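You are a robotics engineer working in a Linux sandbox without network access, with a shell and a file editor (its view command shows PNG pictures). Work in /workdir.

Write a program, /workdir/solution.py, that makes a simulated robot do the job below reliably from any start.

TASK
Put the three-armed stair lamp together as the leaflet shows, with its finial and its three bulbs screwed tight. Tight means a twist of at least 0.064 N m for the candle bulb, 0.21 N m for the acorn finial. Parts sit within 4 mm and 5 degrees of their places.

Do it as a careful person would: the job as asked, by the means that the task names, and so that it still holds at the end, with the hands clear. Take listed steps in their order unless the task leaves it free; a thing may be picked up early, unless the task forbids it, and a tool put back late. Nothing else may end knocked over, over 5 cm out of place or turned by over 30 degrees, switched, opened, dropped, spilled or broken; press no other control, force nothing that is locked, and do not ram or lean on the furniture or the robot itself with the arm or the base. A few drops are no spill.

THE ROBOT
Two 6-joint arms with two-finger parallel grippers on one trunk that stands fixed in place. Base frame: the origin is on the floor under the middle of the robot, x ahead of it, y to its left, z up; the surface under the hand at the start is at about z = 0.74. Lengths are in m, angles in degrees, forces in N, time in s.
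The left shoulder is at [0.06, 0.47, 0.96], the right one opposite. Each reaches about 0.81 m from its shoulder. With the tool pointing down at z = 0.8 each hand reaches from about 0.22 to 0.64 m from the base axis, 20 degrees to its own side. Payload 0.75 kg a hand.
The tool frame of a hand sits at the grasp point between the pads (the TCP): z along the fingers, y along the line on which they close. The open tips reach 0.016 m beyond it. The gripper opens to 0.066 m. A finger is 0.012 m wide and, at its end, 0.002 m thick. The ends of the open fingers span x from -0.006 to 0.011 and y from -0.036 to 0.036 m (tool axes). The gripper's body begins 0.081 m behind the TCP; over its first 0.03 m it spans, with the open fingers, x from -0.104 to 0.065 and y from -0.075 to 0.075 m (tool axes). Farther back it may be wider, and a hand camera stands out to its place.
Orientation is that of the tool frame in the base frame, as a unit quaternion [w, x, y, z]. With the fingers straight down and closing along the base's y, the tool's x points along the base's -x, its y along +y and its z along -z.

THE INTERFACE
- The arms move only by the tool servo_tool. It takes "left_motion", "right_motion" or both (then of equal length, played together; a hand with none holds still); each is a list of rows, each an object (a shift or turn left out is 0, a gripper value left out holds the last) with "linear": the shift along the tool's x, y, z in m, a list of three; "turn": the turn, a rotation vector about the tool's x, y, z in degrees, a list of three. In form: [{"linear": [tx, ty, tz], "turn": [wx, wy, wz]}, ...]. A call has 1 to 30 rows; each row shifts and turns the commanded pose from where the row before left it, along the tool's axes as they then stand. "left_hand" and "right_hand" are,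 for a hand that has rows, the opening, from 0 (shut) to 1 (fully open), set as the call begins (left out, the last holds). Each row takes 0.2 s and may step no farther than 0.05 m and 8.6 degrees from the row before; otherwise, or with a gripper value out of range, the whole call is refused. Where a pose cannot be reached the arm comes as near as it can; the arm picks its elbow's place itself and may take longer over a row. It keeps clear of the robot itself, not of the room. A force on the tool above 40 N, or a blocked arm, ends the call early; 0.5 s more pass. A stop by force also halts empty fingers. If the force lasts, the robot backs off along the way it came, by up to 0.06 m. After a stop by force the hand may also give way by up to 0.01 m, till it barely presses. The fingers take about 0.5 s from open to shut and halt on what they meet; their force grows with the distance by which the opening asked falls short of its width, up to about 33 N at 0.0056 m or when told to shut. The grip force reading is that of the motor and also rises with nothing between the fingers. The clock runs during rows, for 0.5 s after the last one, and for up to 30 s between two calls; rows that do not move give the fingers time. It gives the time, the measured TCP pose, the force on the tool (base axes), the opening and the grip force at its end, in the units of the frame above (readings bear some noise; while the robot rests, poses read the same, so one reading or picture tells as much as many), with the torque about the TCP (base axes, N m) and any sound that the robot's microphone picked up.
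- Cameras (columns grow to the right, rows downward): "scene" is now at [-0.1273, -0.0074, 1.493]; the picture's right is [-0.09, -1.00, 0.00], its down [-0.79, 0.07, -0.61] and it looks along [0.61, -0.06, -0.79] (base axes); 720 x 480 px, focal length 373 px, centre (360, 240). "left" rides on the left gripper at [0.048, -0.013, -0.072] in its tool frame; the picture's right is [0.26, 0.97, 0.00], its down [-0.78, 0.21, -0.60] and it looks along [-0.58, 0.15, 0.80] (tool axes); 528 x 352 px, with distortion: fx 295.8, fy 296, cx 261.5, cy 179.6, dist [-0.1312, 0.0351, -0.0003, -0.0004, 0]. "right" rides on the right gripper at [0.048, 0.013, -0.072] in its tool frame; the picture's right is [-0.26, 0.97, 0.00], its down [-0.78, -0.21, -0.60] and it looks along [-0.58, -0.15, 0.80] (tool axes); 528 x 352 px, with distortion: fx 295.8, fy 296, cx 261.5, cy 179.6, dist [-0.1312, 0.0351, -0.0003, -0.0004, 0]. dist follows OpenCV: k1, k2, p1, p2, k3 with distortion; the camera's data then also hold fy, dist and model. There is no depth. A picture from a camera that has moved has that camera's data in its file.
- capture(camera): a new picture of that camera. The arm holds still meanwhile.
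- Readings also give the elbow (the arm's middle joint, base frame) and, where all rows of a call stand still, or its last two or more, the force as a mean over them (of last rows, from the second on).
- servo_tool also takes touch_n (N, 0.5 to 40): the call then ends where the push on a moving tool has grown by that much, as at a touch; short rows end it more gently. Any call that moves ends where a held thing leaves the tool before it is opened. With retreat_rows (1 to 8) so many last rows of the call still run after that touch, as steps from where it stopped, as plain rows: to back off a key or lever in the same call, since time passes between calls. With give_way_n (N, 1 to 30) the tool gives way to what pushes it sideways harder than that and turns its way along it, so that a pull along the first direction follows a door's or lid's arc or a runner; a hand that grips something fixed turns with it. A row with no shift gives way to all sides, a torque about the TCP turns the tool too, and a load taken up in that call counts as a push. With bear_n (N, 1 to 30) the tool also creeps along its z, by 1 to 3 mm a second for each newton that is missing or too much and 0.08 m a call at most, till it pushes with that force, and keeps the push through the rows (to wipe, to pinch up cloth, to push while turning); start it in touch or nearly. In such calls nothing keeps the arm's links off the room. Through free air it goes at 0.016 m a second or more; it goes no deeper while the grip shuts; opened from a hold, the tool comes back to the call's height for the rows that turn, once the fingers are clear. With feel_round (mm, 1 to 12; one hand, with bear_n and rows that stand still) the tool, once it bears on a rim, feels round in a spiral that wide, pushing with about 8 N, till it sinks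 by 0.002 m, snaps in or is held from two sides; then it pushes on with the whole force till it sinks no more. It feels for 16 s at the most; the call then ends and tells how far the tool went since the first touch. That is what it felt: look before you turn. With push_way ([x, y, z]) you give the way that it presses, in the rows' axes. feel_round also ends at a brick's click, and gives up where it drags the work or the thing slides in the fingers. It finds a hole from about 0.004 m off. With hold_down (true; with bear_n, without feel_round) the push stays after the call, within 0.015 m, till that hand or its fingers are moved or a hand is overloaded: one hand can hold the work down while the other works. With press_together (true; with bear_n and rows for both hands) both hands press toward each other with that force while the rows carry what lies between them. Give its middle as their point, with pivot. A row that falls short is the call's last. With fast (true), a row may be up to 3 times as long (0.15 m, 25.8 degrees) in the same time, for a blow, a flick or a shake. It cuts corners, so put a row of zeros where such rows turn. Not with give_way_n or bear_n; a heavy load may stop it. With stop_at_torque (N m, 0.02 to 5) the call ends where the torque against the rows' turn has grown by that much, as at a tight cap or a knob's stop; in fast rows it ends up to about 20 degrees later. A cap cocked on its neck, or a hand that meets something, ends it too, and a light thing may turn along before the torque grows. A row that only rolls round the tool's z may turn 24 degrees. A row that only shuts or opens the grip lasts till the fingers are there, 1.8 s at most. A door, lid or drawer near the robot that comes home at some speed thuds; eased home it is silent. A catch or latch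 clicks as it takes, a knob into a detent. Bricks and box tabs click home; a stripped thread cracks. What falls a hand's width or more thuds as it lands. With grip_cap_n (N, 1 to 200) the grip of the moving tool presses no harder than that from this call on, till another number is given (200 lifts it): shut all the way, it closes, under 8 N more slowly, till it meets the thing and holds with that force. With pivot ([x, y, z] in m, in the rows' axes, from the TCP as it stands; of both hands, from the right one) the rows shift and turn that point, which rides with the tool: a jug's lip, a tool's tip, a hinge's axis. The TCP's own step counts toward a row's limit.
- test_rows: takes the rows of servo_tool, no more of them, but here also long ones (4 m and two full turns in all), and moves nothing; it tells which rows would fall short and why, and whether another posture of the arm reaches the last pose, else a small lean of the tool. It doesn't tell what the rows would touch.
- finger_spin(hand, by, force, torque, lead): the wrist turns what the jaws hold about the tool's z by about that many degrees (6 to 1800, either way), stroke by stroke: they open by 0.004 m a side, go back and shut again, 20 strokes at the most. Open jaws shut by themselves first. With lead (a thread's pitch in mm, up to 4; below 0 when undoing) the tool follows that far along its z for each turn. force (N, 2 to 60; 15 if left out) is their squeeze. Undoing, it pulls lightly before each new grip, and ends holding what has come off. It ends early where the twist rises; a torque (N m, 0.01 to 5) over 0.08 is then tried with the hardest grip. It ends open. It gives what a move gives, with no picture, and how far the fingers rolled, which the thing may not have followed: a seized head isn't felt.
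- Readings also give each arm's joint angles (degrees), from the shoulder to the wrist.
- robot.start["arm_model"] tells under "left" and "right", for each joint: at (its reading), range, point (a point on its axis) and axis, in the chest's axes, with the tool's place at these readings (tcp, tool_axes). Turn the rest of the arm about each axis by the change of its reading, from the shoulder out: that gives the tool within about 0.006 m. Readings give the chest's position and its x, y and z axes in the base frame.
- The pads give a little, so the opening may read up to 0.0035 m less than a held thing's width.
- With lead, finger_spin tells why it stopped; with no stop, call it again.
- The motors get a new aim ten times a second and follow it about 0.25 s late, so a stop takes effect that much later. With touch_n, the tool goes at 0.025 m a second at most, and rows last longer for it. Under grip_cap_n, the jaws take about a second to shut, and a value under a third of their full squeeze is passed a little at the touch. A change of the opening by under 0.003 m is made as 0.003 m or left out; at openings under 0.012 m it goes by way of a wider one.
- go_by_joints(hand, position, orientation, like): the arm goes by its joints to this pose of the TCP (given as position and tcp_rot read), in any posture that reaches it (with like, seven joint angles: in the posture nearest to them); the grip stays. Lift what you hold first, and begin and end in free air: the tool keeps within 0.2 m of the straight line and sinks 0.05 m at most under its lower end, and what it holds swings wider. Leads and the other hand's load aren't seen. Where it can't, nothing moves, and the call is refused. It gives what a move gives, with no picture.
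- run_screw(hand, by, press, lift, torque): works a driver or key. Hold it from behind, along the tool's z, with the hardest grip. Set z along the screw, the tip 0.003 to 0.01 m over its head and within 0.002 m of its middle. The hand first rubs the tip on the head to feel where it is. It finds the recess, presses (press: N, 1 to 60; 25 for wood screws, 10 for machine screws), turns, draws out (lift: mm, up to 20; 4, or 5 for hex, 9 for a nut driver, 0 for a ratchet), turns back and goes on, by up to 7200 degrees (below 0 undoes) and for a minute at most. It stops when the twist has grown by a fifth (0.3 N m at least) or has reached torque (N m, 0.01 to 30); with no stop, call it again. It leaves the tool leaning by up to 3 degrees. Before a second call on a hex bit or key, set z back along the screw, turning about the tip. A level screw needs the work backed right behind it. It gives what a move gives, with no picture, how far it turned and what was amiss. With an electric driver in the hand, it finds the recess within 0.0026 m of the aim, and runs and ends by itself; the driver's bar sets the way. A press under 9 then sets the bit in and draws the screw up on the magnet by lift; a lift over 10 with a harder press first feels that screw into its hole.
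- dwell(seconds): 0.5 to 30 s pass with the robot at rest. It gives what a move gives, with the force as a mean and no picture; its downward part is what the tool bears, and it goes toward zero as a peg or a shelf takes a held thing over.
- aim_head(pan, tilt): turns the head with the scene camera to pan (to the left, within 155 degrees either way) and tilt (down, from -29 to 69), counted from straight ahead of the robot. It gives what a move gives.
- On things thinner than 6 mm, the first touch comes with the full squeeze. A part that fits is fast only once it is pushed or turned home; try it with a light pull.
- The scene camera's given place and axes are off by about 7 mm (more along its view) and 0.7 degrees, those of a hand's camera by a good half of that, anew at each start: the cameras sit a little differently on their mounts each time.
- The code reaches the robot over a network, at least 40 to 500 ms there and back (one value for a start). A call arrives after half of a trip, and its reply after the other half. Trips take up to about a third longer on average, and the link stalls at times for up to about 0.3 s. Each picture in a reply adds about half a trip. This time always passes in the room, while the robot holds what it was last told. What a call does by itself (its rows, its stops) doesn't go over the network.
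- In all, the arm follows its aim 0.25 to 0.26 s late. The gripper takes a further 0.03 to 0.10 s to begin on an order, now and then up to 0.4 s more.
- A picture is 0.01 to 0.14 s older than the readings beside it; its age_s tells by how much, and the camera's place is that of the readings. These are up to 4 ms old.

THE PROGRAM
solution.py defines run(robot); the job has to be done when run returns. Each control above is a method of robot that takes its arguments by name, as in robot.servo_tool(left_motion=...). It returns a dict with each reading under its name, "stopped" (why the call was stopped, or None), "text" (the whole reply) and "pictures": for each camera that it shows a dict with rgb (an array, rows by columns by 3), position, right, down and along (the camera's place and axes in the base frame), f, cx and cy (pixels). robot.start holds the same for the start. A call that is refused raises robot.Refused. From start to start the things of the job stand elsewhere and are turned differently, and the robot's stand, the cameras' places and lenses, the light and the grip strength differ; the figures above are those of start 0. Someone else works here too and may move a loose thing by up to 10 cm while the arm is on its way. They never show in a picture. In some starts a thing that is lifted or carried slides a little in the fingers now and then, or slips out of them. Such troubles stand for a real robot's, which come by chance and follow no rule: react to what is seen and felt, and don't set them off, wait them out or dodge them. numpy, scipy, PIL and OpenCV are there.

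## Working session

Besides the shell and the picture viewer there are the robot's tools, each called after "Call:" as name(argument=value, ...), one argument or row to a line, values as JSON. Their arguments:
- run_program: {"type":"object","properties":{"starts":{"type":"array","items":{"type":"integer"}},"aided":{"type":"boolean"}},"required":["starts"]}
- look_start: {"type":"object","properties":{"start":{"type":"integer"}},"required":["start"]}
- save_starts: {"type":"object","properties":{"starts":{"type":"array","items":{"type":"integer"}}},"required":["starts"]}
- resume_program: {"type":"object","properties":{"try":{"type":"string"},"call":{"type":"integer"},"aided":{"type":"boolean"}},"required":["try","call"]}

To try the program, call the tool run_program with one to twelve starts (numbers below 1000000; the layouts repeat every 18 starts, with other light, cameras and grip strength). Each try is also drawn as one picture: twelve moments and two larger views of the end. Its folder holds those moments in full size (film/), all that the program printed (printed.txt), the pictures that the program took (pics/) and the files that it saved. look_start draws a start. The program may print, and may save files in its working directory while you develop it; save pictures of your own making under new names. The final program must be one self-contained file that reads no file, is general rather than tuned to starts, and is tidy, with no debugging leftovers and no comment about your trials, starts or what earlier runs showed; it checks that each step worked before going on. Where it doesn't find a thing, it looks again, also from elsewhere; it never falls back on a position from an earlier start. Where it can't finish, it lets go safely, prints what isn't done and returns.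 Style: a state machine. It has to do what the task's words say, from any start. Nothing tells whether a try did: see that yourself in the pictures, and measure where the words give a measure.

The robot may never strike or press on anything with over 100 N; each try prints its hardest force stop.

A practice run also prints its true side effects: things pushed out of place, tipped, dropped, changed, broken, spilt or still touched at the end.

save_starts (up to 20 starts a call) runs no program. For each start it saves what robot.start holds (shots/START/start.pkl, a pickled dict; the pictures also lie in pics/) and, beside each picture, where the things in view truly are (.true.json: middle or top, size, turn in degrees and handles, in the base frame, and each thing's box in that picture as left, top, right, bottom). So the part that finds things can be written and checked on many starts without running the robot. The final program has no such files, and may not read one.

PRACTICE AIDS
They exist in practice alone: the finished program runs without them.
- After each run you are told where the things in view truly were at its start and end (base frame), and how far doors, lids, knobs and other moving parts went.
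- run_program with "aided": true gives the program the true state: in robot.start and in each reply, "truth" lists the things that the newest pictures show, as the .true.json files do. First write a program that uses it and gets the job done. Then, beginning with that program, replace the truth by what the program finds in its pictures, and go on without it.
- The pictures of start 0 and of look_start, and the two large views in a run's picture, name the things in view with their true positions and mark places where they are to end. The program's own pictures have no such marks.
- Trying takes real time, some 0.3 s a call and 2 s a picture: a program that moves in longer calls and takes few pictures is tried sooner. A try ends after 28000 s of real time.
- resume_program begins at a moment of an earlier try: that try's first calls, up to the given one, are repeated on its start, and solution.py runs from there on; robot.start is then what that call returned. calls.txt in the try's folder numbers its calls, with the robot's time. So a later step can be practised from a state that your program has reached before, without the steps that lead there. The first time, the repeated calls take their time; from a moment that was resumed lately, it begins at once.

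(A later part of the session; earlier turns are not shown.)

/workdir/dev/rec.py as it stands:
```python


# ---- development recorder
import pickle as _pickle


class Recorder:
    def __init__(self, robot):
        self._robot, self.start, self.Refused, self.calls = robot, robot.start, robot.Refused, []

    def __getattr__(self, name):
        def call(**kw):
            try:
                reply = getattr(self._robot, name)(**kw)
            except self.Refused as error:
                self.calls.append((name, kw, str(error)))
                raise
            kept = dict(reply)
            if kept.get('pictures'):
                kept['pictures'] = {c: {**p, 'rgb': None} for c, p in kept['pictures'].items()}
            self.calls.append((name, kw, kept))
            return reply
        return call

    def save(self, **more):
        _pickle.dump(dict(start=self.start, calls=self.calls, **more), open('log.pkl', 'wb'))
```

```bash
cd /workdir && cat build.sh && wc -l src/*.py && cat src/k_carry.py
```

```text
#!/bin/bash
# build.sh [main.py]: development build; without argument the final program (dev-only lines dropped)
cd /workdir
if [ -n "$1" ]; then cat src/*.py dev/rec.py dev/aid.py "$@" > solution.py; else cat src/*.py | grep -vE '^\s*(say|note_fit|self\.say)\(' > solution.py; fi
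python3 -m py_compile solution.py && rm -rf __pycache__
   163 src/a_math.py
    64 src/b_arm.py
   237 src/c_solid.py
   177 src/d_parts.py
   305 src/e_view.py
   171 src/f_belief.py
   279 src/g_hand.py
   337 src/h_world.py
   128 src/i_find.py
   321 src/j_plan.py
   545 src/k_carry.py
   304 src/l_job.py
  3031 total


# ---------------------------------------------------------------- handling one thing

class Grasp:
    """One hand's hold on one thing, from the approach to the release."""

    def __init__(self, world, thing, source, row):
        self.world, self.thing, self.kind, self.hand = world, thing, thing.kind, source.hand
        self.source, self.q = source.place, source.q[row]
        self.relation = inv(thing.T) @ source.tools[row]
        self.row, self.width, self.point = row, thing.kind.width[row], thing.kind.points[row]
        self.opening, self.held, self.rescues, self.over, self.view = thing.kind.opening[row], 0.0, 0, True, None
        say('take', self.kind.name, world.things.index(thing), self.hand.name, 'pitch', self.kind.pitch[row] / DEG, 'yaw', self.kind.yaw[row] / DEG, 'cost', source.cost[row], self.q / DEG)

    def tool(self, back=0.0):
        return self.thing.T @ backed(self.relation, back)

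    def drawn_back(self, tool, distance):
        return tool @ inv(self.relation) @ backed(self.relation, distance)

    def see(self, *more):
        self.view = self.world.look(self.hand, [*more, self.thing])
        return self.view.outcome.get(self.thing)

    def approach(self):
        world, hand, thing = self.world, self.hand, self.thing
        world.park(world.other(hand))
        hand.set_opening(self.opening)
        world.travel(hand, hand.posture_near(self.tool(STANDOFF), self.q))
        for back, pace in ((26 * MM, 20 * MM), (0, 6 * MM)):
            seen = self.see()
            if back and thing.may_lie_otherwise and Search(world, self.view, [thing]).revise(thing):
                raise Trouble(f'the {self.kind.name} lies otherwise than it seemed')
            if seen is False or (seen is None and back and not self.view.outcome.get(thing.parent)):
                thing.checked = False
                raise Trouble(f'the {self.kind.name} is not where it was')
            self.over = False
            hand.glide(self.tool(back), pace)
        hand.settle(self.tool(), within=1 * MM, tries=3)
        say('settled', untwist(inv(self.tool()) @ hand.T) / ([DEG] * 3 + [MM] * 3))

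    def shut(self):
        self.hand.set_opening(0, self.kind.squeeze)
        self.held = self.hand.opening
        say('grip', self.hand.opening / MM, self.width / MM)
        if not -5.5 * MM < self.hand.opening - self.width < 2 * MM:
            self.thing.checked = False
            raise Trouble(f'the fingers did not close on the {self.kind.name} as they should')

    def close(self):
        """Takes hold of the thing, which the fingers bring into their middle, and a block square to their pads."""
        hand, thing = self.hand, self.thing
        thing.pass_to(hand)
        try:
            self.shut()
        except Trouble:
            thing.pass_to(self.source.parent)
            raise
        hand.load = thing
        thing.grip, thing.seat, thing.done, thing.turns = self.point, None, False, 0
        point, across = apply(thing.T, self.point), hand.T[:3, 1]
        frame = pose(hand.T[:3, :3], point)
        thing.loosen((2, 0.7, 2), (0.3, 2, 0.3), frame)
        flats = thing.T[:3, 1] * np.sign(thing.T[:3, 1] @ across)
        square = turned(thing.T, swing(flats, across), point) if thing.held_firmly else thing.T
        centred = moved(square, -apply(inv(hand.T), point)[1] * across)
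        thing.pull(centred, 0.03 if thing.held_firmly else 1e3, (1e3, 0.2, 1e3), frame, hand)

    def watch(self, pivot, *more):
        """Measures the thing in the hand, where it may have turned by about this many degrees."""
        thing = self.thing
        if thing.held_firmly:
            thing.loosen(0, 0.1 * pivot * UP, thing.T)
        else:
            frame = pose(self.hand.T[:3, :3], apply(thing.T, self.point))
            thing.loosen(pivot * np.array([0.3, 1, 0.3]), 0.1 * pivot, frame)
        if not (self.see(*more) or (thing.held_firmly and self.holds()) or self.see(*more) or self.regain()):
            raise Trouble(f'the {self.kind.name} does not show in the fingers as it should')

    def regain(self):
        """Seeks the thing where it may have turned and slid down in the fingers; tells whether it is found."""
        world, hand, thing = self.world, self.hand, self.thing
        grip, across = apply(thing.T, self.point), hand.T[:3, 1]
        doubt = (4, 7, 4), (5, 0.5, 5), pose(hand.T[:3, :3], grip)
        fits = [best_fit(self.view, thing.shape, moved(turned(thing.T, pivot * DEG * across, grip), -slid * MM * UP),
                         thing.covariance(*doubt), [], self.kind.is_round, world.rng)
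                for pivot in range(-45, 46, 15) for slid in (0, 12, 24)]
        fit = max((fit for fit in fits if fit and fit.edges > 40), key=lambda fit: fit.support, default=None)
        say('regain', fit and (fit.support, untwist(inv(thing.T) @ fit.T) / ([DEG] * 3 + [MM] * 3)))
        if fit is None or fit.support < world.SEEN or not self.holds():
            return False
        thing.put(inv(hand.T) @ fit.guess, hand)
        thing.loosen(*doubt)
        world.learn(self.view, thing, fit)
        self.point = thing.grip = self.point + (apply(inv(thing.T), grip) - self.point) * UP
        return True

    def lift(self):
        self.hand.glide(moved(self.hand.T, self.source.clear_height * UP), 8 * MM, free=False)
        self.hand.learn_sag()
        self.watch(1)
        say('in hand', untwist(self.relation @ self.thing.local) / ([DEG] * 3 + [MM] * 3), 'sag', self.hand.sag / DEG)

    def drag(self, place):
        """Slides the thing over the table to a place; the growing lag of the arm supplies the force."""
        hand, thing = self.hand, self.thing
        sag, height = hand.sag, hand.T[2, 3]
        for _ in range(16):
            way = (place.T[:3, 3] - thing.T[:3, 3]) * (1, 1, 0)
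            say('drag', way / MM, heading(thing.T[:3, 0]) / DEG, force(hand))
            if norm(way) < 6 * MM:
                break
            goal = moved(hand.T, unit(way) * min(norm(way), 35 * MM) + (height + 1 * MM - hand.T[2, 3]) * UP)
            hand.glide(goal, 5 * MM, free=False)
            hand.learn_sag()
            thing.loosen(2, 1, shift(*hand.T[:3, 3]))
            self.see()
        hand.sag = sag

    def holds(self):
        return self.hand.opening > self.held - 4 * MM

    def rise(self):
        """Takes the held thing straight up until it is clear of all else, as far as the arm can."""
        hand, thing, room = self.hand, self.thing, -1
        for _ in range(6):
            before, room = room, self.world.load_clearance(thing, thing.T[None], self.world.obstacles(but=[thing]))[0]
            higher = moved(hand.T, 20 * MM * UP)
            if room > 15 * MM or 4 * MM < room < before + 2 * MM or not within_limits(hand.posture_near(higher, hand.q)):
                break
            hand.glide(higher, 5 * MM, free=False)
        hand.learn_sag()

    def give_up(self, parent=None):
        """From now on the thing does not go with the hand."""
        thing = self.thing
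        thing.pass_to(parent)
        self.hand.load = thing.grip = None
        thing.checked = False
        thing.loosen(1.5, 1.5, thing.level_frame)
        if thing.kind.name == 'foot':
            level = shift(*thing.T[:2, 3], TABLE_Z) @ rz(heading(thing.T[:3, 0]))
            thing.pull(level, (0.1, 0.1, 1e3), (1e3, 1e3, 0.1), shift(*thing.T[:3, 3]))

    def withdraw(self):
        """Opens the fingers and backs away along them."""
        self.hand.set_opening(self.opening)
        self.over = True
        self.hand.glide(self.drawn_back(self.hand.T, STANDOFF), 10 * MM)

    def release(self, parent=None):
        thing = self.thing
        self.hand.relax()
        self.hand.set_opening(self.width + 3 * MM)
        self.give_up(parent)
        self.withdraw()
        thing.checked = bool(self.see())
        find_seat(self.world, thing)
        say('released', thing.checked, thing.seat and (inv(thing.seat.T) @ thing.T)[:3, 3] / MM, lean(thing.T) / DEG, truth_near(thing))

    def abandon(self):
        """Lowers the thing until it meets what is below it, and lets go."""
        hand, thing = self.hand, self.thing
        for _ in range(30):
            room = self.world.load_clearance(thing, thing.T[None], self.world.obstacles(but=[thing]))[0]
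            if room < 1.5 * MM or not self.holds():
                break
            hand.glide(moved(hand.frames(hand.rest)[-1], -room * UP), 5 * MM, free=False)
        self.release()


class Fastening(Grasp):
    """Work on a part that stands this high in its seat, with the grasp that has the lowest price."""

    def __init__(self, world, thing, height, price):
        self.seat, self.height = thing.seat, height
        place = Place(self.seat.local @ shift(z=height), self.seat.parent)
        options = [Access(world, hand, thing, place, world.obstacles(but=[thing])) for hand in world.hands]
        access = min(options, key=lambda option: price(option).min())
        row = np.argmin(price(access))
        if np.isinf(price(access)[row]):
            raise Trouble(f'no hand reaches the {thing.kind.name} in its seat')
        super().__init__(world, thing, access, row)
        self.facing = access.tools[row]


class Pushing(Fastening):
    """The shut fingertips on the block of a lamp arm that stands part way in its pocket."""

    BLOCK_TOP = np.array([-88.5, 0, -29.9]) * MM
    DROOP = shift(1.4 * MM, 0, -1.6 * MM) @ ry(2 * DEG)

    def __init__(self, world, thing):
        pitch = thing.kind.pitch
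        near_rod = np.maximum(np.where(pitch > 0, 20, 30) - np.abs(pitch) / DEG, 0) / 5
        super().__init__(world, thing, HALF_IN + 3 * MM,
                         lambda access: np.where(on_block(thing.kind.grasps), access.cost + near_rod ** 2, np.inf))
        self.opening, self.height = 0.0, max(self.seat.error(thing)[2], HALF_IN) + 6 * MM
        self.tip = np.array([7 if pitch[self.row] > 0 else -0.5, 0, 16]) * MM

    def top(self, height):
        return apply(self.seat.T, self.BLOCK_TOP + height * UP)

    def tool(self, back=0.0):
        return pose(self.facing[:3, :3], self.top(self.height + back)) @ shift(*-self.tip)

    def fasten(self):
        for goal in (self.height - 12 * MM, -4 * MM, -10 * MM):
            self.hand.slide_to(self.tip, self.top(goal), 2.5 * MM, False)
        rest = (apply(self.hand.T, self.tip) - self.top(0))[2]
        say('pushed', (apply(self.hand.T, self.tip) - self.top(0)) / MM, force(self.hand), truth_near(self.thing))
        self.hand.slide_to(self.tip, self.top(25 * MM), 8 * MM, False)
        self.thing.checked = False
        if abs(rest) > (4.5 + 0.5 * self.thing.troubles) * MM:
            self.thing.loosen(2, (2, 2, 6), self.thing.level_frame)
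            raise Trouble('the arm does not go home in its pocket')
        self.thing.take_seat(self.DROOP)
        self.withdraw()


class Screwing(Fastening):
    """A hold from straight above on a part that stands on its thread."""

    DEPTH, SWING, STIFF = 6 * MM, 143 * DEG, 0.1

    def __init__(self, world, thing):
        def price(access):
            wound = np.nan_to_num(access.hand.side * access.q[:, 5] - self.SWING) / (60 * DEG)
            return np.where(thing.kind.pitch == 0, strain(access.q, True) + wound ** 2, np.inf)

        super().__init__(world, thing, self.thread_left(thing), price)

    @staticmethod
    def thread_left(thing):
        return max(thing.kind.thread - thing.turns * thing.kind.lead * MM, 0)

    def tool(self, back=0.0):
        grip = apply(self.seat.T, (self.thread_left(self.thing) + self.point[2]) * UP)
        upright = rz(heading(self.facing[:3, 1]) - np.pi / 2) @ TOOL_DOWN
        return self.drawn_back(moved(upright, grip + self.DEPTH * UP), back)

    def drawn_back(self, tool, distance):
        """An arm that is stretched out can only rise if it leans the hand toward its shoulder."""
        higher, outward = moved(tool, distance * UP), unit((tool[:3, 3] - shoulder(self.hand.side)) * (1 - UP))
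        slant = np.clip(55 * DEG - self.q[2], 0, 24 * DEG) / 2 * distance / STANDOFF
        return turned(higher, slant * np.cross(outward, UP), higher[:3, 3])

    def turn(self, angle, sink, torque, pace):
        """Turns the held part; tells whether that was ended by a twist of this size."""
        hand, thing, start = self.hand, self.thing, self.hand.unrolled
        try:
            hand.roll(angle, sink, pace, stop_at_torque=torque)
        except Trouble as stop:
            say('stop', stop, (start - hand.unrolled) / DEG, hand.twist)
            if not self.holds():
                raise
            return True
        finally:
            thing.turns = max(thing.turns + (start - hand.unrolled) / (2 * np.pi), 0)
        return False

    def stroke(self, way):
        """Sets the open hand anew and turns the part in (1) or out (-1).

        Tells whether it met a stop, and whether it then withstood more than the twist that is asked for.
        """
        hand, thing, kind = self.hand, self.thing, self.kind
        hand.roll(hand.unrolled - way * self.SWING)
        self.facing = hand.T
        self.see(self.seat.parent)
        hand.settle(self.tool(), within=1 * MM, tries=3)
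        say('start', (inv(self.tool()) @ hand.T)[:3, 3] / MM, self.seat.error(thing) / MM, hand.q / DEG)
        self.shut()
        turns = way * self.SWING / np.pi
        stopped = tight = self.turn(turns * 2 * np.pi, (turns * kind.lead + 0.7) * MM, self.STIFF, 8.2 * DEG)
        if stopped and way > 0:
            hand.relax()
            tight = self.turn(30 * DEG, 0.3 * MM, max(1.15 * kind.torque, self.STIFF), 3 * DEG)
        say('stroke', thing.turns, stopped, tight, hand.twist, force(hand), truth_near(thing))
        hand.set_opening(self.opening)
        thing.take_seat(shift(z=self.thread_left(thing)))
        return stopped, tight

    def is_down(self):
        """Whether the part has had its turns, or else is seen to be at the end of its thread."""
        if self.thread_left(self.thing) < 0.2 * self.kind.thread:
            return True
        self.thing.loosen(0, 4 * UP, self.thing.T)
        return self.see(self.seat.parent) and self.seat.error(self.thing)[2] < 1.5 * MM

    def fasten(self):
        """Turns until the part is down and tight, or keeps slipping there in the hardest grip.

        Where it binds on the way, it is turned back a stroke.
        """
        stops = 0
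        for _ in range(20):
            if self.thing.spins_idly:
                break
            stopped, tight = self.stroke(1)
            stops = stops + 1 if stopped else 0
            if tight or stops >= 4:
                if self.is_down():
                    self.thing.turns = self.kind.thread / (self.kind.lead * MM)
                    self.thing.take_seat()
                    return self.withdraw()
                stops = 0
                self.stroke(-1)
        raise Trouble(f'the {self.kind.name} does not take its thread')


class Rake:
    """Brings a thing that no grasp suits to where one does: it is pinched askew, or pushed, over the table."""

    STROKE, NARROW, TIP = 70 * MM, 16 * MM, np.array([3, 0, 16]) * MM

    def __init__(self, world, thing):
        self.world, self.thing, self.obstacles = world, thing, world.obstacles(but=[thing])
        options = []
        for way in rz(np.arange(12) * np.pi / 6)[:, :3, 0]:
            track = np.array([moved(thing.T, part * self.STROKE * way + 3 * MM * UP) for part in (0.3, 0.6, 1, 1.4)])
            if world.load_clearance(thing, track, self.obstacles).min() > 0 and world.on_table(track[-1, :2, 3]) > 0.06:
                then = easiest(world, thing, Place(moved(thing.T, self.STROKE * way)), self.obstacles + world.to_come)
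                options += [(cost + min(then.cost[then.best], 20) + world.rng.uniform(0, min(thing.troubles, 4)), *rest)
                            for hand in world.hands for lead in (0, 12 * MM, 30 * MM)
                            for cost, *rest in [self.stroke(hand, way, lead)]]
        cost, self.hand, self.q, self.path, self.opening = min(options, key=lambda o: o[0], default=[np.inf] * 5)
        if not np.isfinite(cost):
            raise Trouble(f'there is no way to move the {thing.kind.name}')

    def stroke(self, hand, way, lead):
        """The best stroke that begins so far behind the thing, or astride it.

        Gives its cost, the hand, its first posture, its path and the opening.
        """
        thing, opening = self.thing, self.NARROW if lead else FULL_OPENING
        behind = ((apply(thing.T, thing.shape.skin) - thing.middle) @ way).min()
        edge = thing.middle + behind * way if lead else apply(thing.T, thing.kind.points[0])
        edge[2] = TABLE_Z + 8 * MM
        start, end = edge - lead * way, edge + self.STROKE * way
        tips = (start + STANDOFF * UP, start, end, end - min(lead, 15 * MM) * way + STANDOFF * UP)
        facings = tool_facing(*np.mgrid[0:360:11.25, -60:61:7.5].reshape(2, -1) * DEG) @ shift(*-self.TIP)
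        paths = np.array([shift(*tip) @ facings for tip in tips])
        q = hand.postures(paths)[:, :, 0]
        cost = np.where(np.abs(q - q[0]).max((0, 2)) < 45 * DEG, strain(q).max(0), np.inf)
        cost += 4 * np.abs(facings[:, :3, 1] @ way) + 4 * (1 + facings[:, 2, 2]) + 4 * (lead > 0)
        for stage in range(3):
            live = np.flatnonzero(np.isfinite(cost))
            obstacles = self.obstacles + [(thing.shape, thing.T)] * (stage < 2)
            room = self.world.clearance(hand, q[stage, live], opening, obstacles, 8 * MM, others=False)
            cost[live] += np.where(room > 2 * MM, (8 * MM - room) / (3 * MM), np.inf)
        best = np.argmin(cost)
        return cost[best], hand, q[0, best], paths[:, best], opening

    def push(self):
        world, hand, thing = self.world, self.hand, self.thing
        _, start, end, away = self.path
        say('rake', thing.kind.name, hand.name, self.opening / MM, (end - start)[:3, 3] / MM, self.q / DEG)
        world.park(world.other(hand))
        hand.set_opening(self.opening)
        world.travel(hand, self.q)
        world.look(hand, [thing])
        hand.glide(start, 6 * MM)
        hand.settle(start, self.TIP, 1.5 * MM, 2)
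        thing.checked = False
        thing.put(moved(thing.T, self.STROKE * unit((end - start)[:3, 3])))
        thing.loosen(10, 10, thing.level_frame)
        if self.opening > self.NARROW:
            hand.set_opening(0)
        hand.glide(end, 4 * MM, free=False)
        hand.set_opening(self.opening)
        hand.glide(away, 6 * MM, free=False)


class Setting:
    """Brings a held thing to the best of some places and sets it in. Heights count from where it is to end."""

    def __init__(self, grasp, places):
        self.grasp, self.world, self.hand, self.thing = grasp, grasp.world, grasp.hand, grasp.thing
        held = inv(self.thing.local)[None]
        if self.thing.kind.is_round:
            held = rz(np.arange(YAWS) * 2 * np.pi / YAWS + np.pi / 2 - heading(held[0, :3, 1])) @ held
        obstacles = self.world.obstacles(but=[self.thing])
        options = [Access(self.world, self.hand, self.thing, place, obstacles, held, grasp.row) for place in places]
        access = min(options, key=lambda a: a.cost[a.best] + a.place.cost, default=None)
        if access is None or not access.open:
            raise Trouble(f'the {self.thing.kind.name} cannot be set down as it is held')
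        self.place, self.q, self.tilt = access.place, access.q[access.best], np.zeros(3)
        self.end = self.thing.kind.thread * self.place.in_lamp
        self.spin = (inv(self.place.T) @ access.tools[access.best] @ self.thing.local)[:3, :3]
        say('put', self.thing.kind.name, 'on', self.place.parent and self.place.parent.kind.name, self.place.T[:3, 3] / MM, 'cost', access.cost[access.best], self.q / DEG)

    @property
    def peg(self):
        return apply(self.thing.local, self.place.peg)

    def spot(self, height, aside=(0, 0)):
        return apply(self.place.T, self.place.peg + (*aside, 0)) + height * UP

    def tool(self, height, aside=(0, 0)):
        R = self.place.T[:3, :3] @ exp(self.tilt) @ self.spin
        return pose(R, self.spot(height, aside)) @ shift(*-self.place.peg) @ inv(self.thing.local)

    @property
    def off(self):
        """How far the peg lies beside its way in."""
        d = apply(self.thing.T, self.place.peg) - self.spot(0)
        return (self.place.T[:3, :3].T @ (d - d[2] * UP))[:2]

    @property
    def height(self):
        return (apply(self.thing.T, self.place.peg) - self.spot(0))[2]

    def watch(self, pivot):
        self.grasp.watch(pivot, *filter(None, [self.place.parent]))
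        self.say('seen')

    def arrive(self):
        self.world.travel(self.hand, self.hand.posture_near(self.tool(self.place.clear_height), self.q))
        self.watch(1)
        parent, outcome = self.place.parent, self.grasp.view.outcome
        lamp_seen = any(seen and (thing.in_lamp or thing.kind.name == 'foot') for thing, seen in outcome.items())
        if parent and parent.misses and not (self.place.in_lamp and lamp_seen):
            parent.checked = False
            raise Trouble(f'the {parent.kind.name} is not where it was')

    def hover(self, height, aside=(0, 0), within=0.8 * MM):
        """Comes down in short steps, each of which also mends the sideways error."""
        hand = self.hand
        q = hand.posture_near(self.tool(height - 6 * MM, aside), hand.q)
        obstacles = self.world.obstacles(but=[self.thing])
        if not within_limits(q, True) or self.world.clearance(hand, q[None], hand.opening, obstacles)[0] < -1 * MM:
            raise Trouble(f'no room to set the {self.thing.kind.name} in as it is held')
        if self.place.depth > height + 10 * MM:
            hand.settle(self.tool(self.place.depth + 8 * MM), self.peg, 2 * MM, 3)
            hand.slide_to(self.peg, self.spot(height + 10 * MM), 8 * MM)
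        hand.settle(self.tool(height + 10 * MM, aside), self.peg, 3 * MM, 3)
        self.watch(0.5)
        hand.settle(self.tool(height + 8 * MM, aside), self.peg, 4 * MM, 2)
        for _ in range(7):
            if self.height < height + 1 * MM and norm(self.off - aside) < within:
                break
            hand.slide_to(self.peg, self.spot(max(height, self.height - 3 * MM), aside), free=False)
            if hand.effort > 1.8:
                break
            hand.learn_sag()
        self.say('hover')

    def press(self, height, aside=(0, 0)):
        self.hand.slide_to(self.peg, self.spot(height, aside), 2.5 * MM, False)
        self.say('pressed')

    def rub(self, radius, push, sink=1.5 * MM, rock=0.0):
        """Takes the peg to and fro through its way in, in ever new directions, while it pushes and rocks."""
        height, poses, forces = self.height, [], []
        for k in range(1, 30):
            way, phase = np.array([np.cos(k * np.pi / 28), np.sin(k * np.pi / 28)]), min(k, 28) * np.pi / 4
            self.tilt = rock * np.sin(phase / 2) * np.array([0.4, 1, 0])
            poses.append(self.tool(height - sink * min(k / 20, 1), radius * np.sin(phase) * way))
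            forces.append((*0.35 * push * np.cos(phase - np.pi / 8) * (k < 29) * way, -push))
        self.bear(poses, forces)

    def bear(self, poses, forces):
        """Goes through poses while the peg pushes with forces that are given along the place's axes."""
        self.hand.follow(poses, False, [self.hand.give(self.peg, self.place.T[:3, :3] @ force) for force in forces])
        self.say('borne')

    def draw_into_corner(self):
        """Pushes the dipped corner toward both walls, then toward each in turn, so that it does not stick on one."""
        parts = np.linspace(0.25, 1, 4)
        self.bear([self.tool(self.height, (1 - part) * self.off) for part in parts],
                  [(-2 * part, 2 * part, -3.5) for part in parts])
        shares = np.tile([1, 1, 0.5, 0, 0, 0.5], 2)
        self.bear([self.tool(self.height, self.off)] * len(shares),
                  [(-5.5 * share, 5.5 * (1 - share), -3.5) for share in shares])

    def straighten(self, dither):
        """Rights a block whose corner is in the pocket, pressing it into that corner and turning it to and fro."""
        first, height, aside, poses, forces = self.tilt, self.height, self.off, [], []
        for k in range(1, 19):
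            self.tilt = max(1 - k / 12, 0) * first + dither * np.sin(k * np.pi / 3) * (k > 6) * UP
            poses.append(self.tool(height - np.interp(k, (0, 6, 18), (0, 1, 5)) * MM, aside))
            sideways = np.interp(k, (0, 12, 18), (3.5, 2.5, 0))
            forces.append((-sideways, sideways, -np.interp(k, (0, 18), (3.5, 6))))
        self.bear(poses, forces)

    def enter_corner_first(self, attempt):
        """A square block finds its pocket tilted: one corner dips in and is drawn into the pocket's corner."""
        depth, inside = self.place.depth, np.array([3, -3]) * MM
        self.tilt = CORNER_FIRST * (1, 0.8)[attempt % 2]
        self.hover(depth + 3 * MM, inside, 1.5 * MM)
        self.press(depth - 3.5 * MM, inside)
        self.draw_into_corner()
        self.straighten(min(attempt, 1.5) * DEG)
        return self.height < depth - 4 * MM

    def enter_straight(self, attempt):
        """A round part is pressed on where it seems to belong, later a little beside that, and rubbed till it sinks."""
        gate = self.place.gate
        inside = gate - min(3 * MM, (gate - self.end) / 2)
        aside = self.world.rng.normal(0, min(attempt, 2) * 0.5 * MM, 2)
        self.hover(gate + 2 * MM, aside)
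        self.press(gate - 4 * MM, aside)
        self.watch(2)
        if self.height > inside:
            self.rub((2.5 + 0.5 * attempt) * MM, 2.0)
            self.watch(2)
        return self.height < inside

    def enter(self):
        if self.place.depth == 0:
            self.hover(5 * MM, within=3 * MM)
            return
        for attempt in range(4):
            if (self.enter_corner_first if self.place.snug else self.enter_straight)(attempt):
                return
            self.hand.relax()
            self.hand.glide(moved(self.hand.T, 15 * MM * UP), 5 * MM, free=False)
            self.hand.learn_sag()
            self.place.parent.loosen(0.5 * UP, 1 - UP, self.place.parent.level_frame)
            self.watch(2)
        raise Trouble(f'the {self.thing.kind.name} does not find its way in')

    def lower(self):
        """Presses on lightly until the thing is down or goes no farther; a block only until it is half in."""
        if self.place.snug:
            self.press(HALF_IN - 3 * MM)
            self.rub(1 * MM, 2.0, max(self.height - HALF_IN + 2 * MM, 0), 1.5 * DEG)
            return self.watch(3)
        stuck = 0
        for _ in range(20):
            before = self.height
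            step = 7 if before < 16 * MM or before > self.place.gate - 18 * MM else 14
            goal = max(before - step * MM, self.end - 3 * MM)
            self.press(goal)
            if self.height < self.end + 1 * MM:
                break
            if self.height > max(goal + 3 * MM, self.end + 2.5 * MM) and self.place.depth:
                self.rub((1.5 + 0.5 * stuck) * MM, 2.0 + 0.5 * stuck, rock=min(stuck, 1.5) * DEG)
                self.watch(1)
            stuck = stuck + 1 if self.height > before - 1 * MM else 0
            if stuck >= (1 if self.height < 2.5 * MM or self.thing.kind.torque else 4):
                break
        self.watch(1)
```

```bash
cd /workdir && cat src/l_job.py && cat exp/main.py
```

```text
# ---------------------------------------------------------------- the job

class Assembly:
    """The job as a state machine: each state is a method that gives the next state, or None at the end."""

    STEPS = ('arm', 'cover', 'column', 'finial', 'bulb', 'shade')
    HEAD_AIMS = ((0, 50), (15, 55), (-15, 55))
    MOST_SETBACKS, MOST_STATES = 40, 700

    def __init__(self, robot):
        self.world = World(robot)
        self.foot = self.world.all('foot')[0]
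        self.parts = [thing for thing in self.world.things if thing.kind.is_part]
        self.thing = self.move = self.grasp = self.setting = self.targets = None
        self.site, self.reluctance, self.sweep_points = None, 4.0, []
        self.setbacks = self.surveys = 0
        self.reviewed = False

    def run(self, state):
        for _ in range(self.MOST_STATES):
            try:
                say('STATE', state.__name__)
                state = state()
            except Trouble as trouble:
                say('TROUBLE', trouble)
                print(f'Setback: {trouble}.')
                self.setbacks += 1
                state = self.recover if self.setbacks < self.MOST_SETBACKS + 8 else None
            if state is None:
                break
        self.finish()

    # -- what is done

    @staticmethod
    def is_set(thing):
        """Whether a part stands in the lamp well enough to be fastened, or to be left as it is."""
        if not thing.in_lamp:
            return False
        seat, kind = thing.seat, thing.kind
        error, slant = seat.error(thing), lean(inv(seat.T) @ thing.T)
        if kind.torque:
            return not thing.spins_idly and (thing.turns > 0.5 or (error[2] < kind.thread + 3 * MM and slant < 20 * DEG))
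        if kind.name == 'arm':
            return error[2] < seat.depth - 2 * MM and norm(error[:2]) < 7 * MM and slant < 8 * DEG
        return error[2] < 3.5 * MM and norm(error[:2]) < 4 * MM and slant < 5 * DEG

    def goals(self, thing):
        """The free places in the lamp for a part; those far from it come first, while the way there is open."""
        places = [place for place in free_places(self.world, thing) if place.in_lamp]
        apart = [norm(place.T[:2, 3] - thing.T[:2, 3]) for place in places]
        for place, distance in zip(places, apart):
            place.cost = 15 * (max(apart) - distance) * (thing.kind.name != 'arm')
        return places

    def stopovers(self, thing, rests=None):
        return stopovers(self.world, thing, rests)

    # -- states that look

    def get_ready(self):
        for hand in self.world.hands:
            hand.jump(PARKED)
        self.survey()
        return self.calibrate

    def calibrate(self):
        """Lets each hand's camera see its own fingers and the table, which shows how the arm's readings err."""
        world = self.world
        for hand in world.hands:
            hand.set_opening(FULL_OPENING)
            for x, y, yaw, pitch in ((0.3, 0.3, -0.5, 0), (0.36, 0.16, -0.9, 0.2)):
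                world.travel(hand, hand.postures(shift(x, y * hand.side, 1.0) @ tool_facing(yaw * hand.side, pitch))[0])
                world.find_fingers(hand, world.picture(hand))
                world.look(hand)
            world.park(hand)
        return self.choose_job

    def survey(self):
        """Looks from the head, with the arms out of the way, for all that is missing."""
        world = self.world
        for hand in world.hands:
            world.park(hand)
        pan, tilt = self.HEAD_AIMS[self.surveys % len(self.HEAD_AIMS)]
        world.call('aim_head', pan=pan, tilt=tilt)
        view = world.look()
        if world.table_sides is None:
            world.find_table(view)
        self.surveys += 1
        search = Search(world, view)
        for thing in world.things:
            if not thing.known:
                search.find(thing, 0.45)
        lost = [thing for thing in self.parts if not thing.known]
        if not lost:
            return self.choose_job
        points = [np.array([x, y, TABLE_Z]) for x in (0.3, 0.46, 0.62) for y in np.arange(-0.5, 0.51, 0.2)]
        self.sweep_points = sorted(points, key=lambda point: norm(point - lost[0].middle))
        self.sweep_points[:0] = [(*thing.middle[:2], TABLE_Z) for thing in lost if thing.middle[2] > 0.5]
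        return self.sweep

    def sweep(self):
        """Looks over the table with the hands' cameras, a stretch at a time, for the parts that are still missing."""
        lost = [thing for thing in self.parts if not thing.known]
        if not lost:
            return self.choose_job
        if not self.sweep_points:
            self.world.mirages = []
            self.setbacks += 8
            raise Trouble(f'the {lost[0].kind.name} is nowhere to be seen')
        point = np.array(self.sweep_points.pop(0))
        hand = self.world.go_and_see(point)
        if hand:
            search = Search(self.world, self.world.look(hand))
            for thing in lost:
                search.find(thing, 0.55, point, 0.2)
        return self.sweep

    def inspect(self):
        """Makes sure from close by that a thing is there, and how it lies."""
        world, thing = self.world, self.thing
        where = thing.middle
        for attempt in range(2):
            hand = world.go_and_see(where, [thing], vary=attempt + thing.troubles)
            if hand is None:
                break
            thing.known = thing.seat is not None or not thing.kind.is_part
            view = world.look(hand, [thing])
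            if thing.in_lamp and not view.outcome.get(thing) and self.foot.misses >= 2:
                self.thing = self.foot
                return self.inspect
            thing.known = bool(view.outcome.get(thing)) or Search(world, view, [thing]).has_sunk(thing)
            if thing.known or any(Search(world, view).find(thing, 0.55, where, radius) for radius in (0.08, 0.2)):
                thing.checked = norm(thing.middle - where) < 0.05
                find_seat(world, thing)
                return self.choose_job
        thing.known, thing.checked, thing.seat = False, False, None
        world.mirages.append((thing.kind.name, where))
        return self.survey

    # -- states that decide

    def choose_job(self):
        world = self.world
        if self.setbacks >= self.MOST_SETBACKS:
            return None
        if not all(thing.known for thing in self.parts):
            return self.survey
        doubtful = [thing for thing in world.known() if thing.doubtful]
        if doubtful:
            self.thing = min(doubtful, key=lambda thing: min(norm(thing.middle - h.T[:3, 3]) for h in world.hands))
            return self.inspect
        world.reserved, world.to_come = [], []
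        if not any(thing.in_lamp for thing in self.parts):
            site = self.site = Site(world, self.reluctance, self.site)
            say('site', site.place.T[:2, 3] / MM, 'cost', site.cost, site.reached, [t.kind.name for t in site.in_the_way])
            world.reserved, world.to_come = site.room, site.lamp
            if site.in_the_way:
                return self.pick(site.in_the_way, self.stopovers)
            if not site.reached:
                return self.pick([self.foot], lambda foot: [site.place])
            world.to_come = []
        for name in self.STEPS:
            undone = [thing for thing in world.all(name) if not (thing.done and thing.in_lamp)]
            for self.thing in filter(self.is_set, undone):
                return self.fasten
            if undone:
                return self.pick(undone, self.goals)
        return None if self.reviewed else self.review

    def plan(self, things, goals_of):
        """Chooses the easiest of these things and the first move toward its goals; tells whether there is one."""
        plans = [(*first_move(self.world, thing, goals_of(thing)), thing) for thing in things]
        cost, self.move, self.thing = min(plans, key=lambda plan: plan[0] + 3 * plan[2].troubles)
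        return np.isfinite(cost)

    def pick(self, things, goals_of):
        return self.take if self.plan(things, goals_of) else self.make_room

    def make_room(self):
        """Has a part moved that keeps the hands from a thing; failing that, the thing is to be raked."""
        thing, in_the_way = self.thing, blockers(self.world, self.thing)
        self.world.reserved = self.world.reserved + [(self.world.free_room, shift(*thing.middle[:2], TABLE_Z))]
        if in_the_way and self.plan(in_the_way, self.stopovers):
            return self.take
        self.thing = thing
        return self.rake

    def review(self):
        """Has the outer parts of the finished lamp looked at once more."""
        self.reviewed = True
        for thing in self.world.all('shade') + self.world.all('finial'):
            thing.checked, thing.done = False, thing.kind.torque > 0
        return self.choose_job

    # -- states that act

    def take(self):
        self.grasp = Grasp(self.world, self.thing, self.move.source, self.move.grasp)
        self.grasp.approach()
        self.grasp.close()
        self.targets = [self.move.target.place]
        if self.thing is self.foot:
            return self.slide_foot
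        self.grasp.lift()
        return self.set_down

    def rake(self):
        world, thing = self.world, self.thing
        thing.checked = False
        if thing is self.foot or thing.seat:
            raise Trouble(f'there is no way to move the {thing.kind.name}')
        thing.troubles += 1
        Rake(world, thing).push()
        return self.choose_job

    def slide_foot(self):
        self.reluctance *= 1.1
        self.grasp.drag(self.targets[0])
        self.reluctance *= 1.8
        self.grasp.release()
        return self.choose_job

    def set_down(self):
        self.setting = Setting(self.grasp, self.targets)
        self.setting.arrive()
        self.setting.enter()
        self.setting.lower()
        return self.let_go

    def let_go(self):
        thing, place = self.thing, self.setting.place
        self.grasp.release(place.parent)
        thing.troubles += 0.5 * (not place.in_lamp)
        if place.in_lamp and not self.is_set(thing):
            thing.checked = False
            thing.loosen(2, 3, thing.level_frame)
            raise Trouble(f'the {thing.kind.name} does not seem to sit in its place')
        self.world.look()
        return self.choose_job

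    def fasten(self):
        """Pushes an arm home or screws a part tight; the other parts only rest in their seats."""
        kind = self.thing.kind
        if kind.torque or kind.name == 'arm':
            self.grasp = (Screwing if kind.torque else Pushing)(self.world, self.thing)
            self.grasp.approach()
            self.grasp.fasten()
        if kind.name in ('cover', 'column'):
            self.thing.take_seat(shift(z=self.thing.seat.error(self.thing)[2]))
        if kind.name == 'finial':
            for thing in self.parts:
                if thing.kind.name in ('arm', 'cover', 'column'):
                    thing.take_seat()
        self.thing.done = True
        return self.choose_job

    # -- states that mend

    def recover(self):
        """Gets the hands into free air; a thing that is still held is put down where it can be taken anew."""
        self.world.call('dwell', seconds=0.5)
        if self.thing:
            self.thing.troubles += 1
        grasp = self.grasp
        if grasp and grasp.hand.load:
            if grasp.holds() and grasp.thing is not self.foot:
                return self.put_aside
            grasp.give_up()
        if grasp and not grasp.over:
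            grasp.withdraw()
        return self.choose_job

    def put_aside(self):
        """Tries the intended place once more, then a stopover, then any way of laying the thing on the table."""
        grasp, thing = self.grasp, self.grasp.thing
        grasp.rescues += 1
        if grasp.rescues > 5:
            grasp.abandon()
            return self.choose_job
        grasp.rise()
        if grasp.rescues > 3:
            self.targets = self.stopovers(thing, [resting(thing.shape, -thing.local[2, :3])] + thing.kind.rests)
        elif grasp.rescues > 1:
            self.targets = self.stopovers(thing) + [grasp.source]
        return self.set_down

    def finish(self):
        """Leaves nothing in the hands, takes them away, and tells what is not done."""
        for hand in self.world.hands:
            for step in (self.grasp.abandon if hand.load else None, lambda: self.world.park(hand)):
                try:
                    step and step()
                except Trouble as trouble:
                    print(f'Setback: {trouble}.')
        undone = [thing.kind.name for thing in self.parts if thing is not self.foot and not thing.done]
        print('Not done: ' + ', '.join(undone) + '.' if undone else 'The lamp is together.')


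def run(robot):
    job = Assembly(robot)
    job.run(job.get_ready)


_choose = Assembly.choose_job


def choose_job(self):
    if not any(t.doubtful or not t.known for t in self.parts):
        checkpoint(self, self.world)
    return _choose(self)


Assembly.choose_job = choose_job
Assembly.MOST_SETBACKS = 14


def main(robot):
    job = restore(robot) if RESUME else Assembly(robot)
    job.run(job.choose_job if RESUME else job.get_ready)


def run(robot):
    dev_run(robot, main)
```

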